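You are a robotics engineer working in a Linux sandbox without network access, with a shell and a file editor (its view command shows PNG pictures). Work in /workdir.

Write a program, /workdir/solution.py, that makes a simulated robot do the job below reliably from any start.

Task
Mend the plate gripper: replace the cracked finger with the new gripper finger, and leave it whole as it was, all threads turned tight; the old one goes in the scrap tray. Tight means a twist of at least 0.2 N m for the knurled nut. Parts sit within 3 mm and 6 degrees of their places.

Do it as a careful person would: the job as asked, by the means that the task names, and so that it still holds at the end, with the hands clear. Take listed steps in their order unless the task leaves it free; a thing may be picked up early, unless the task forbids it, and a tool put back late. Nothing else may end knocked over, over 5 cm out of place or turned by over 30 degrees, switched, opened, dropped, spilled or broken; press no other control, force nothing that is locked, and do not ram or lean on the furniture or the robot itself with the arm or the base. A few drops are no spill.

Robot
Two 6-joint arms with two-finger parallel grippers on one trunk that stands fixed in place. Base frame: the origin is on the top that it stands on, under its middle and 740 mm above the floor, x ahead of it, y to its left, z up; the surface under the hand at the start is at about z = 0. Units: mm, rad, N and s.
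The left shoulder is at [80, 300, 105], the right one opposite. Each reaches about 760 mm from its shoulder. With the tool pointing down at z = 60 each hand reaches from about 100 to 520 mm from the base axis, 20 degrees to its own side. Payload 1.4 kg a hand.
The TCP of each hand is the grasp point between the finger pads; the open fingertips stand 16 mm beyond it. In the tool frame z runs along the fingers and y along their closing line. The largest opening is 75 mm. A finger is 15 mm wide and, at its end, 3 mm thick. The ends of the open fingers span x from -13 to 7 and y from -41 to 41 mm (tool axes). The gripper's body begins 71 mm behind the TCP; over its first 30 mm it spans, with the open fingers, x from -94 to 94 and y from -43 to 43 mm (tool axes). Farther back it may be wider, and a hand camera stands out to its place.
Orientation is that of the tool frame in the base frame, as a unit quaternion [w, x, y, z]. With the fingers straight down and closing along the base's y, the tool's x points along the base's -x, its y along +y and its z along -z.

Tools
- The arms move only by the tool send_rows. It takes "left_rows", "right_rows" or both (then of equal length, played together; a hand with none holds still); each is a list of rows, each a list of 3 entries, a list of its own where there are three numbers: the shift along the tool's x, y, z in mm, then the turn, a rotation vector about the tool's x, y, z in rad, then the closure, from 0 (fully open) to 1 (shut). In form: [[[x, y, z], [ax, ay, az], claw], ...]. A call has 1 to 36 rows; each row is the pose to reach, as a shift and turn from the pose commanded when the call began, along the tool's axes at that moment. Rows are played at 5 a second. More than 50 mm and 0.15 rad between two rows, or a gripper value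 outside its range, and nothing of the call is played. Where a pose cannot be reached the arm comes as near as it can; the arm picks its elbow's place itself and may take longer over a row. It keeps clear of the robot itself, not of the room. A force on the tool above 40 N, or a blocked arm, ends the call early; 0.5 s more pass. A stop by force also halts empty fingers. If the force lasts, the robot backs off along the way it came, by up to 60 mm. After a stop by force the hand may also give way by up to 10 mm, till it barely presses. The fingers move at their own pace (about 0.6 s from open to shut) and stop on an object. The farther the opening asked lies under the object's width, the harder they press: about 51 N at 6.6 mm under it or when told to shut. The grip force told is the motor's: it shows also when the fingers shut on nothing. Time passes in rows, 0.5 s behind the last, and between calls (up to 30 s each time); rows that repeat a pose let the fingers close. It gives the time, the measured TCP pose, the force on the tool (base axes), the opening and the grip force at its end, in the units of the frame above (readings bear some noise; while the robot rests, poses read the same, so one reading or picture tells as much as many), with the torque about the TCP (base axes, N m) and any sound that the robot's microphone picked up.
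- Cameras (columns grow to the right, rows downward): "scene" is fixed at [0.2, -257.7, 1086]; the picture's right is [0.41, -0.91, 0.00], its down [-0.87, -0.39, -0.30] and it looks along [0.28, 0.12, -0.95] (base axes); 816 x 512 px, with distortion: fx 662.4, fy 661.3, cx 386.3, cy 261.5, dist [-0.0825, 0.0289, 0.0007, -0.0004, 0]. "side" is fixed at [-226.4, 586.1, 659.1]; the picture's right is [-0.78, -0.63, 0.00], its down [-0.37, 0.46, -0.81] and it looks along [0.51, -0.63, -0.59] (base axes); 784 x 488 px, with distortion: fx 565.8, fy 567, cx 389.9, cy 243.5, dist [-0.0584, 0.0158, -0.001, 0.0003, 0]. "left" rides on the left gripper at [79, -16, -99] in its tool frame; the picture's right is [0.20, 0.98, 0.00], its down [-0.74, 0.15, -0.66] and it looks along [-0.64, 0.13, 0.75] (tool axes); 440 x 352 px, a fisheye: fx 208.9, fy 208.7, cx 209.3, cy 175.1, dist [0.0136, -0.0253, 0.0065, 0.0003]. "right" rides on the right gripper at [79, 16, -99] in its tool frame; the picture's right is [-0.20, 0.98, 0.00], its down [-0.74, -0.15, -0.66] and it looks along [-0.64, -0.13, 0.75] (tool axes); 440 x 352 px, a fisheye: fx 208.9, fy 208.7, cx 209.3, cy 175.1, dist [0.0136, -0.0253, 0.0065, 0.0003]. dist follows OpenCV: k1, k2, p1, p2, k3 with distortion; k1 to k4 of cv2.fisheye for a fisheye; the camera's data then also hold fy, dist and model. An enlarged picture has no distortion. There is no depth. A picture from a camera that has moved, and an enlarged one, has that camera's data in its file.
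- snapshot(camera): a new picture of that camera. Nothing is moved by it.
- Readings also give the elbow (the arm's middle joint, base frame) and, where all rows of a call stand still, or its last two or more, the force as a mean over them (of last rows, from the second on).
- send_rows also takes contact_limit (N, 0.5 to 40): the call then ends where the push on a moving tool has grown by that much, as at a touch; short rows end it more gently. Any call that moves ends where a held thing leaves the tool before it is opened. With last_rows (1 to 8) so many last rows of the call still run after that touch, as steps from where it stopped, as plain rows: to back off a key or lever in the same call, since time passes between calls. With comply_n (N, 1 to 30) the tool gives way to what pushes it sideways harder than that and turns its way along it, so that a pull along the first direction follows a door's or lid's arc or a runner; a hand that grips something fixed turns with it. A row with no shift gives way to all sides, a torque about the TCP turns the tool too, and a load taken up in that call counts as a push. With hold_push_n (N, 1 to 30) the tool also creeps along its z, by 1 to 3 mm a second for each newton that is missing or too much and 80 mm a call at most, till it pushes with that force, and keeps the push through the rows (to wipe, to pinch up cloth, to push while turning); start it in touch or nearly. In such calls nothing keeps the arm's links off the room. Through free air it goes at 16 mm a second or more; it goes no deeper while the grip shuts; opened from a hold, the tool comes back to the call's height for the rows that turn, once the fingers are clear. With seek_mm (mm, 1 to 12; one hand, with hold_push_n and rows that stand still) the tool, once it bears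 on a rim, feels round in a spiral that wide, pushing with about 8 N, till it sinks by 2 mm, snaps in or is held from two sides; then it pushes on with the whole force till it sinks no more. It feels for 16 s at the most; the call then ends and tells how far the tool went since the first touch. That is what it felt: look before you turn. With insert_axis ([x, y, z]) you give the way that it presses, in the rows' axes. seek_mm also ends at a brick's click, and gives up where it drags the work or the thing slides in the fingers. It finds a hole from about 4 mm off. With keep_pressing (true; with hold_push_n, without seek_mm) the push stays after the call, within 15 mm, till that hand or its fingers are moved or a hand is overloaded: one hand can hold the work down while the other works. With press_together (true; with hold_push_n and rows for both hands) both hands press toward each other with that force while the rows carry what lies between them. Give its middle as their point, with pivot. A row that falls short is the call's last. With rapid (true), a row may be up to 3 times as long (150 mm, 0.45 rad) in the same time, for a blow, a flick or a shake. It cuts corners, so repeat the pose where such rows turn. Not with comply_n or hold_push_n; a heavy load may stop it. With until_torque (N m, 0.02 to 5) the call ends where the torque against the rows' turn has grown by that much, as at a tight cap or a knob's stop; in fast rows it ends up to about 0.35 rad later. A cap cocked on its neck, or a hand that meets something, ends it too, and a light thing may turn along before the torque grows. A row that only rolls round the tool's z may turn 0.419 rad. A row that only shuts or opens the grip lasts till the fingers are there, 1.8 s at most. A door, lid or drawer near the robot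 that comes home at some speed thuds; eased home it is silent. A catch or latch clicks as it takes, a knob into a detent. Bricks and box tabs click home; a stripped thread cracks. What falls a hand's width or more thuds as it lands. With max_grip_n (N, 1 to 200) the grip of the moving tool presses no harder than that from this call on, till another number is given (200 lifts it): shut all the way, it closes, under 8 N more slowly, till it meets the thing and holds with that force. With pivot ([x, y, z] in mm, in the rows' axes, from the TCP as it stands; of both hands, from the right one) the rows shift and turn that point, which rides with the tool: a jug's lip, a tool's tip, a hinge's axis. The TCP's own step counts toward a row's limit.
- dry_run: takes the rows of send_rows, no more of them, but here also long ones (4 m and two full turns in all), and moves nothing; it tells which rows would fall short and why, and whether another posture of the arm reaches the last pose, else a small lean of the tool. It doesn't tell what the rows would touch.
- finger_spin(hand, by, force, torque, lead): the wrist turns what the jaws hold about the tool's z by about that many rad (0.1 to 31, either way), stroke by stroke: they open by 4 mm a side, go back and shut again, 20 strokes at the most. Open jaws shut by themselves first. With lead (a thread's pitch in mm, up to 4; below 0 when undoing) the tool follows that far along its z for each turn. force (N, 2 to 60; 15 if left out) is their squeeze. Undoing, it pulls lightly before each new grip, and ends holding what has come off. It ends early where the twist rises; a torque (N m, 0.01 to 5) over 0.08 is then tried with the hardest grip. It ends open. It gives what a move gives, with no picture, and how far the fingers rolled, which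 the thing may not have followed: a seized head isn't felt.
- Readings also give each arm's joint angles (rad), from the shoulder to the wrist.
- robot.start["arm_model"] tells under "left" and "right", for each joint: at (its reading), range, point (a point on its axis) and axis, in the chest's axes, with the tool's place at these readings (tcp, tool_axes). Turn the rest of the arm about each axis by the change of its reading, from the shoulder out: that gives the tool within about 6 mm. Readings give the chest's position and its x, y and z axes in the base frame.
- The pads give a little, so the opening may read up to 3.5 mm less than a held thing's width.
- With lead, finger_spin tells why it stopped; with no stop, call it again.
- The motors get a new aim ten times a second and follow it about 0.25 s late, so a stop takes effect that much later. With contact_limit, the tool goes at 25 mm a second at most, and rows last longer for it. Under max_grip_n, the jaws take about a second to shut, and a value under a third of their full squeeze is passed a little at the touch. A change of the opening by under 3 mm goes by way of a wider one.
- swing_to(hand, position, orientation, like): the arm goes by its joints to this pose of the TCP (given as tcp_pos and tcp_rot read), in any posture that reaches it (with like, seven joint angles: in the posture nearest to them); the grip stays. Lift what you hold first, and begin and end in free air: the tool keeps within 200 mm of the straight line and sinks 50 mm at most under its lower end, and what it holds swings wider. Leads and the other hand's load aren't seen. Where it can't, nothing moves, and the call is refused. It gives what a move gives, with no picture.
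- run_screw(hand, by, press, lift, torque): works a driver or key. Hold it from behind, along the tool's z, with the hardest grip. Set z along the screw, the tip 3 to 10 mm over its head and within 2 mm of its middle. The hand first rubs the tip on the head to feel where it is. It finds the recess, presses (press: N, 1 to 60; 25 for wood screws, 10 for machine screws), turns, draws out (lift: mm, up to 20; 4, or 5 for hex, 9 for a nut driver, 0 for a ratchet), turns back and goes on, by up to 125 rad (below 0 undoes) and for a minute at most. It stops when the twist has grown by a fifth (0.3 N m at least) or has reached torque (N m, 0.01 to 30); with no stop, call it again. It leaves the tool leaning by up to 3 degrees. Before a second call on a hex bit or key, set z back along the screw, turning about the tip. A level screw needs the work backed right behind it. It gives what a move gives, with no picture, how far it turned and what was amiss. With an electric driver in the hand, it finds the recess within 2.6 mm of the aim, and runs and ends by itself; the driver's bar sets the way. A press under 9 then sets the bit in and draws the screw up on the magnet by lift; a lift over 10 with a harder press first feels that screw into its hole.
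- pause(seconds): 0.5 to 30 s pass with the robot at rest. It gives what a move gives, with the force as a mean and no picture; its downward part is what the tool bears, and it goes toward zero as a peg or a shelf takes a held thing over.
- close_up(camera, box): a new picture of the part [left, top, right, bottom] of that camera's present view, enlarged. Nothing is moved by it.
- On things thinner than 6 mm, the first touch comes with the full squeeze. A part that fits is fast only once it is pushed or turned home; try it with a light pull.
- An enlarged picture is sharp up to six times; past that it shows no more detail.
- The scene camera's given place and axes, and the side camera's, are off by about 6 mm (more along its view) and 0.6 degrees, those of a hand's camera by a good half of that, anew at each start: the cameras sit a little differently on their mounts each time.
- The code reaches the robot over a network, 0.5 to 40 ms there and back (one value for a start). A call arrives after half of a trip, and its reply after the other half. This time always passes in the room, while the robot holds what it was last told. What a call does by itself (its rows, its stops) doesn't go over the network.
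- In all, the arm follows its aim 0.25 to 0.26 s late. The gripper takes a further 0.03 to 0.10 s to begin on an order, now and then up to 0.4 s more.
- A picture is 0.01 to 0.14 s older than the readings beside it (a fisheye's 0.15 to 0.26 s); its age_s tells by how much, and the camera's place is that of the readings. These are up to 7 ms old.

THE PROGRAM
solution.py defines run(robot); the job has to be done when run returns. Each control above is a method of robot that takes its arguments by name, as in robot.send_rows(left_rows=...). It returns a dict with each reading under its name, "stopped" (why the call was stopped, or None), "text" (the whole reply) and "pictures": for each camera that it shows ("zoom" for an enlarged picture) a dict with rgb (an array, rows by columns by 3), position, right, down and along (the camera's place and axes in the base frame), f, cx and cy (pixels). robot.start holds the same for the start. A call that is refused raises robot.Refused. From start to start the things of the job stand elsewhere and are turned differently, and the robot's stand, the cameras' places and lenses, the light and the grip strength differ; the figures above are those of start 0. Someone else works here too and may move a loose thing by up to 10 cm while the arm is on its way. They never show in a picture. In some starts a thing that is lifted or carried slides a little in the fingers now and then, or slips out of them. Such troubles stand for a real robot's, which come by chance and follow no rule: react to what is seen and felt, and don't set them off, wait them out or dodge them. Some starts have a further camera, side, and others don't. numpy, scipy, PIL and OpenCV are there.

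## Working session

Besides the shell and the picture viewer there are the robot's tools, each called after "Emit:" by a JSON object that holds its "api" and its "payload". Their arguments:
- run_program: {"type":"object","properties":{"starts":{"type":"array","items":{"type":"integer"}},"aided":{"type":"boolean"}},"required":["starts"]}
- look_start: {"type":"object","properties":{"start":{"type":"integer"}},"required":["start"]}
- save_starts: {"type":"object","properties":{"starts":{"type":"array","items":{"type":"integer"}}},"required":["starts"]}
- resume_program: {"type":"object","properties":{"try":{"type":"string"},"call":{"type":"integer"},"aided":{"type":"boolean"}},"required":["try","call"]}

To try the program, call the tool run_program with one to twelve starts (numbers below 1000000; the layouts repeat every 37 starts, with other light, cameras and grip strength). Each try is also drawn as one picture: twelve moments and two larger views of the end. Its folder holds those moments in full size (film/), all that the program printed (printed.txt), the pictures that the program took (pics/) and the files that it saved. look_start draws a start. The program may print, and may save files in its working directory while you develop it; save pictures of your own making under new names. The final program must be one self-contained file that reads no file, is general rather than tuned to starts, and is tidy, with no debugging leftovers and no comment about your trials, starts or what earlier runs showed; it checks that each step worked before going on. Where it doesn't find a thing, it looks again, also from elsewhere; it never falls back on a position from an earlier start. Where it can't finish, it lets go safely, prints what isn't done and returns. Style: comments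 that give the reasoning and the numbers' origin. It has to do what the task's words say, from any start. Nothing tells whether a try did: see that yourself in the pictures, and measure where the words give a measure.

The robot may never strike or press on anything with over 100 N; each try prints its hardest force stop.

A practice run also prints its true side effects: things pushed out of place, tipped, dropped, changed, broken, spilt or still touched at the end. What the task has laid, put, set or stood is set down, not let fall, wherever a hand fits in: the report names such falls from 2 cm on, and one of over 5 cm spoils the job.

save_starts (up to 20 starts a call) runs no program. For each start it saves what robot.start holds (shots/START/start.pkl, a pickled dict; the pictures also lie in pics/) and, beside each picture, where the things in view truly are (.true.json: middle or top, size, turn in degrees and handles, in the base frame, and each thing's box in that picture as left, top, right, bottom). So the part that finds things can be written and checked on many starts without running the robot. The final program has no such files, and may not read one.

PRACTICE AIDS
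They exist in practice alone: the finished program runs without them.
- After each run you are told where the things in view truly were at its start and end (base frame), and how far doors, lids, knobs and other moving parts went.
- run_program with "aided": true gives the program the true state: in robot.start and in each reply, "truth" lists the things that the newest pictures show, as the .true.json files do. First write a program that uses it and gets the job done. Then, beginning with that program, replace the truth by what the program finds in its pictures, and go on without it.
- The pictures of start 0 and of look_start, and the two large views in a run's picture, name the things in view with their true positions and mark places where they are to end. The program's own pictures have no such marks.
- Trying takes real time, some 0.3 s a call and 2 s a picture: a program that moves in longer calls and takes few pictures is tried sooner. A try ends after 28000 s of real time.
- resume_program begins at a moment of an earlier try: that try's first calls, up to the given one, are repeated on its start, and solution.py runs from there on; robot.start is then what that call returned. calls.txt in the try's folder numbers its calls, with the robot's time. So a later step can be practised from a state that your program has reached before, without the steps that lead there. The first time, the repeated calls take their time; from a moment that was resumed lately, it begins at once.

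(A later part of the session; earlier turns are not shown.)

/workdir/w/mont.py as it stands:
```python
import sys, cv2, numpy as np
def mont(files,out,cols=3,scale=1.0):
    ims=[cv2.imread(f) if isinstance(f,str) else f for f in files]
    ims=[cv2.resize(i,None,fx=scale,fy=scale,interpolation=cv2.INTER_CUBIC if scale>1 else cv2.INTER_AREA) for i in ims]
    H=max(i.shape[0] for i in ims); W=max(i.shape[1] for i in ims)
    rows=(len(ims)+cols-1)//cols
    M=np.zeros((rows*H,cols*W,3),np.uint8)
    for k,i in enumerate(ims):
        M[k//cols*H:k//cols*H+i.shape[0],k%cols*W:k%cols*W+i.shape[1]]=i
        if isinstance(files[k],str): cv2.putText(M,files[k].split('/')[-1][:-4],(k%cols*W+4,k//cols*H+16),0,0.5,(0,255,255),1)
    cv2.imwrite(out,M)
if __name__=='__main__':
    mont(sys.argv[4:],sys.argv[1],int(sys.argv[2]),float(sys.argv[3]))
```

```bash
cd /workdir; for d in runs/066_*; do echo "$d: $(grep -n swing_to $d/calls.txt | awk -F: '$1>4{printf "%s ",$1}') calls=$(wc -l < $d/calls.txt)"; done; echo; cat runs/066_start1108/printed.txt | tail -30; ls runs/066_start1108; python3 -m py_compile solution.py && echo ok; wc -l solution.py
```

```text
runs/066_start1095:  calls=477
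runs/066_start1097:  calls=458
runs/066_start1099:  calls=448
runs/066_start1101:  calls=471
runs/066_start1106:  calls=427
runs/066_start1107:  calls=433
runs/066_start1108:  calls=519
runs/066_start1113:  calls=479
runs/066_start1116:  calls=462
runs/066_start1119:  calls=436
runs/066_start1183:  calls=425
runs/066_start1194:  calls=440

The plate gripper is mended.
calls.txt
film
film.png
pics
printed.txt
solution.py
ok
1960 solution.py
```

View /workdir/runs/066_start1108/film.png

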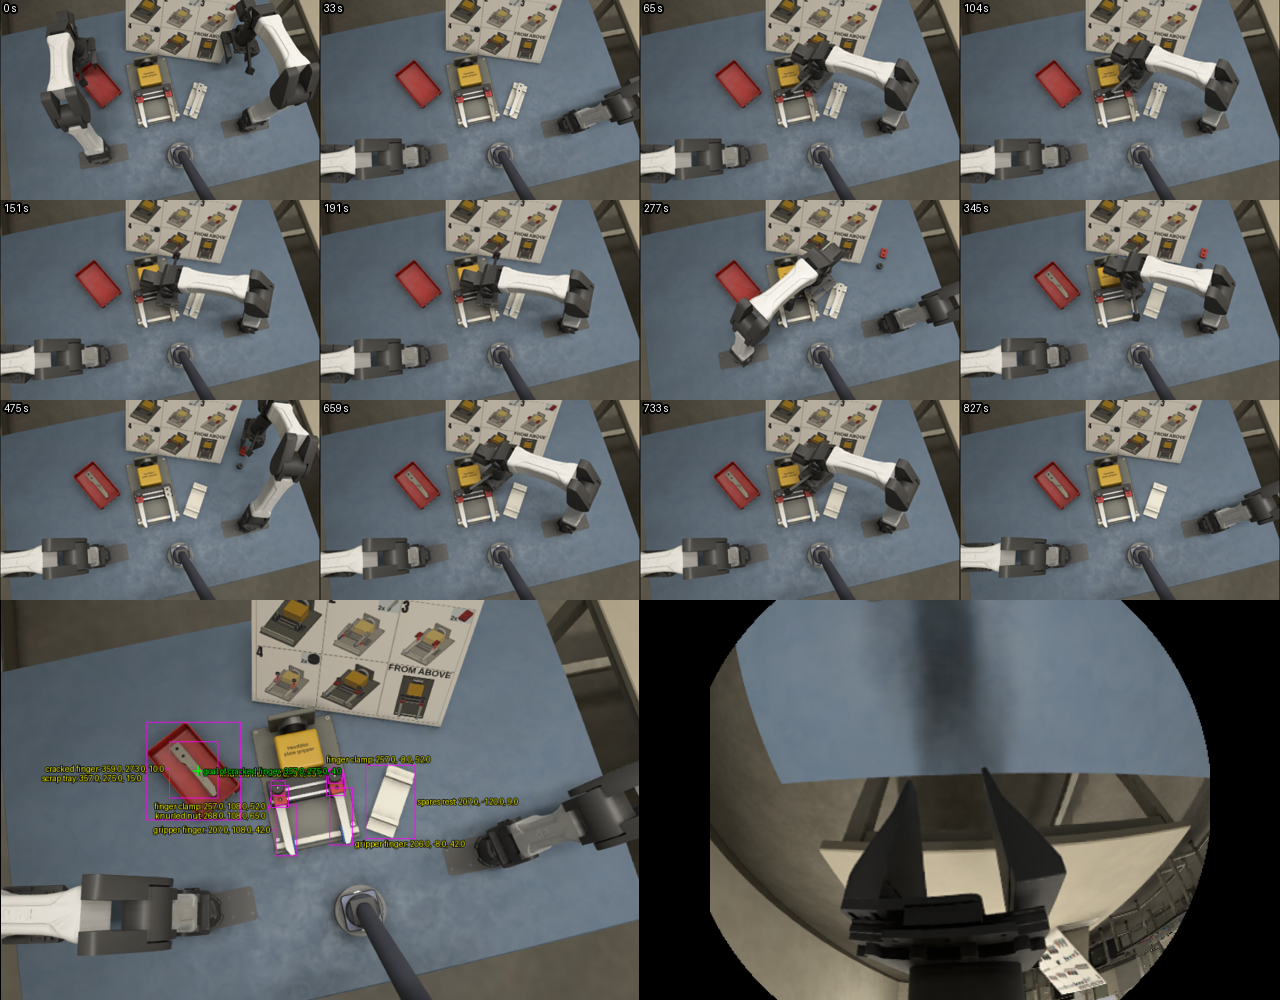

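```bash
cd /workdir; cmp solution.py runs/066_start1108/solution.py && echo same; for s in 1108 1106 1095; do echo == $s; grep -oE "send_rows|finger_spin|snapshot|close_up|swing_to|dry_run|pause" runs/066_start$s/calls.txt | sort | uniq -c; done; head -5 runs/066_start1108/calls.txt | cut -c1-200; grep -nE "finger_spin|close_up" runs/066_start1108/calls.txt | cut -c1-160; echo; grep -nE "finger_spin|close_up" runs/066_start1106/calls.txt | cut -c1-160
```

```text
same
== 1108
     64 close_up
     68 pause
    329 send_rows
     56 snapshot
      2 swing_to
== 1106
     49 close_up
     53 pause
    275 send_rows
     48 snapshot
      2 swing_to
== 1095
     58 close_up
     62 pause
    299 send_rows
     56 snapshot
      2 swing_to
1 0.9 s swing_to
2 2.1 s send_rows
3 2.8 s swing_to
4 4.5 s send_rows
5 4.6 s snapshot
6:6 4.7 s close_up
11:11 25.1 s close_up
13:13 29.4 s close_up
14:14 32.1 s close_up
16:16 33.7 s close_up
29:29 61.7 s close_up
110:110 216.4 s close_up
114:114 225.7 s close_up
120:120 232.3 s close_up
124:124 240.8 s close_up
132:132 249.4 s close_up
136:136 258.9 s close_up
142:142 265.8 s close_up
144:144 270.5 s close_up
151:151 284.6 s close_up
162:162 297.0 s close_up
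166:166 304.0 s close_up
169:169 307.5 s close_up
175:175 314.3 s close_up
180:180 326.8 s close_up
184:184 329.4 s close_up
195:195 341.0 s close_up
199:199 346.4 s close_up
203:203 349.6 s close_up
208:208 353.9 s close_up
214:214 360.9 s close_up
218:218 365.1 s close_up
224:224 370.4 s close_up
229:229 379.7 s close_up
232:232 382.0 s close_up
243:243 394.5 s close_up
246:246 403.8 s close_up
250:250 406.8 s close_up
255:255 411.0 s close_up
261:261 417.9 s close_up
267:267 424.8 s close_up
273:273 431.7 s close_up
279:279 438.6 s close_up
285:285 445.4 s close_up
291:291 452.4 s close_up
296:296 464.9 s close_up
302:302 471.7 s close_up
306:306 476.3 s close_up
314:314 485.7 s close_up
317:317 494.6 s close_up
321:321 497.5 s close_up
326:326 501.8 s close_up
330:330 505.3 s close_up
336:336 512.2 s close_up
342:342 517.4 s close_up
347:347 525.0 s close_up
350:350 527.2 s close_up
357:357 535.3 s close_up
360:360 542.1 s close_up
364:364 545.0 s close_up
369:369 549.0 s close_up
375:375 553.9 s close_up
386:386 575.9 s close_up
492:492 783.2 s close_up
501:501 806.7 s close_up
516:516 826.3 s close_up
517:517 826.5 s close_up
518:518 826.7 s close_up
519:519 826.8 s close_up

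6:6 5.4 s close_up
11:11 25.8 s close_up
13:13 29.0 s close_up
14:14 32.4 s close_up
16:16 34.9 s close_up
29:29 62.2 s close_up
105:105 211.0 s close_up
109:109 218.0 s close_up
115:115 224.7 s close_up
119:119 234.0 s close_up
127:127 242.9 s close_up
131:131 249.6 s close_up
137:137 256.6 s close_up
139:139 261.5 s close_up
146:146 275.8 s close_up
153:153 284.0 s close_up
157:157 290.5 s close_up
161:161 294.1 s close_up
167:167 300.8 s close_up
172:172 312.9 s close_up
176:176 315.6 s close_up
184:184 324.1 s close_up
188:188 329.2 s close_up
192:192 332.5 s close_up
197:197 336.9 s close_up
203:203 344.1 s close_up
207:207 348.2 s close_up
213:213 353.5 s close_up
218:218 360.6 s close_up
225:225 368.9 s close_up
228:228 375.4 s close_up
232:232 378.5 s close_up
237:237 382.8 s close_up
243:243 389.6 s close_up
247:247 393.1 s close_up
253:253 398.3 s close_up
258:258 407.8 s close_up
265:265 415.8 s close_up
269:269 429.8 s close_up
273:273 432.8 s close_up
278:278 436.7 s close_up
284:284 441.7 s close_up
295:295 463.5 s close_up
400:400 669.1 s close_up
409:409 691.8 s close_up
424:424 712.7 s close_up
425:425 712.9 s close_up
426:426 713.1 s close_up
427:427 713.3 s close_up
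```

```bash
cd /workdir; ls runs/066_start1108/pics/*_zoom.png | wc -l; F=$(ls runs/066_start1108/pics/*_zoom.png | sed -n 30,41p); echo $F; python3 w/mont.py w/m1108.png 4 0.6 $F; sed -n 243,297p runs/066_start1108/calls.txt | tr '\n' ';'
```

```text
64
runs/066_start1108/pics/264_zoom.png runs/066_start1108/pics/276_zoom.png runs/066_start1108/pics/280_zoom.png runs/066_start1108/pics/284_zoom.png runs/066_start1108/pics/289_zoom.png runs/066_start1108/pics/295_zoom.png runs/066_start1108/pics/301_zoom.png runs/066_start1108/pics/308_zoom.png runs/066_start1108/pics/314_zoom.png runs/066_start1108/pics/320_zoom.png runs/066_start1108/pics/327_zoom.png runs/066_start1108/pics/332_zoom.png
243 394.5 s close_up;244 402.8 s send_rows;245 403.8 s pause;246 403.8 s close_up;247 403.8 s snapshot;248 405.8 s send_rows;249 406.8 s pause;250 406.8 s close_up;251 406.9 s snapshot;252 408.4 s send_rows;253 409.9 s send_rows;254 410.9 s pause;255 411.0 s close_up;256 411.0 s snapshot;257 412.8 s send_rows;258 414.4 s send_rows;259 416.9 s send_rows;260 417.9 s pause;261 417.9 s close_up;262 417.9 s snapshot;263 419.7 s send_rows;264 421.2 s send_rows;265 423.7 s send_rows;266 424.8 s pause;267 424.8 s close_up;268 424.8 s snapshot;269 426.7 s send_rows;270 428.2 s send_rows;271 430.7 s send_rows;272 431.7 s pause;273 431.7 s close_up;274 431.8 s snapshot;275 433.5 s send_rows;276 435.1 s send_rows;277 437.6 s send_rows;278 438.6 s pause;279 438.6 s close_up;280 438.7 s snapshot;281 440.3 s send_rows;282 441.9 s send_rows;283 444.4 s send_rows;284 445.4 s pause;285 445.4 s close_up;286 445.5 s snapshot;287 447.3 s send_rows;288 448.8 s send_rows;289 451.3 s send_rows;290 452.3 s pause;291 452.4 s close_up;292 452.4 s snapshot;293 454.5 s send_rows;294 463.9 s send_rows;295 464.9 s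 pause;296 464.9 s close_up;297 467.2 s send_rows;
```

View /workdir/w/m1108.png

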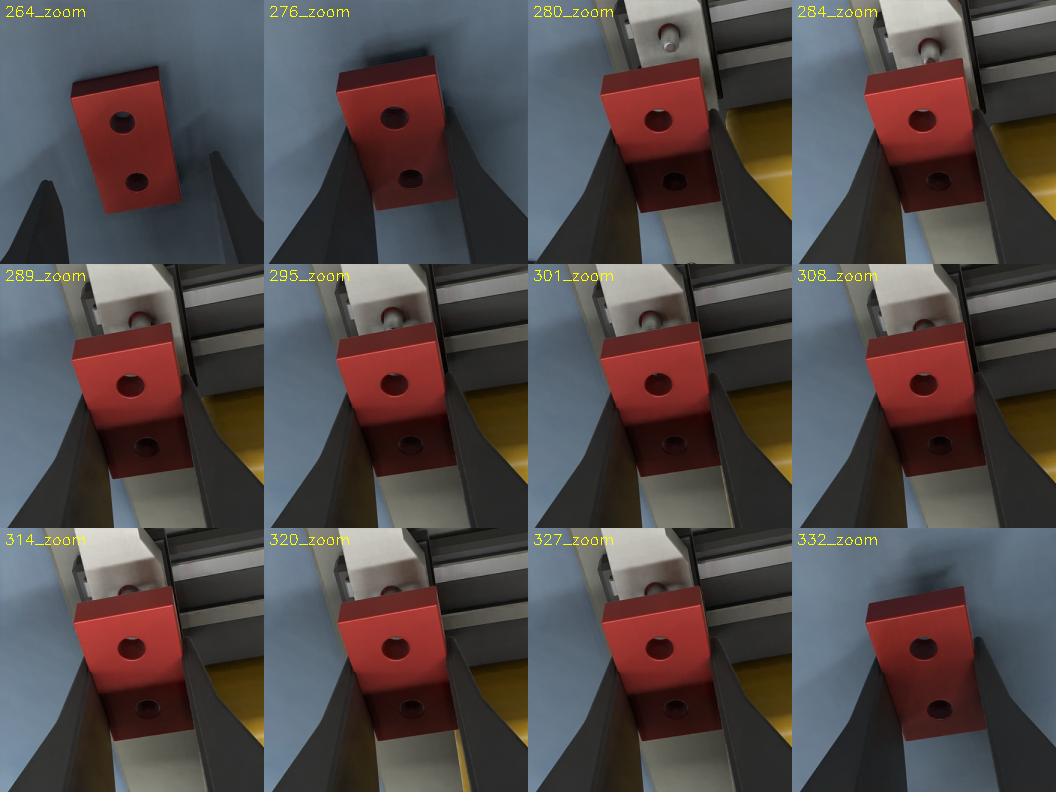

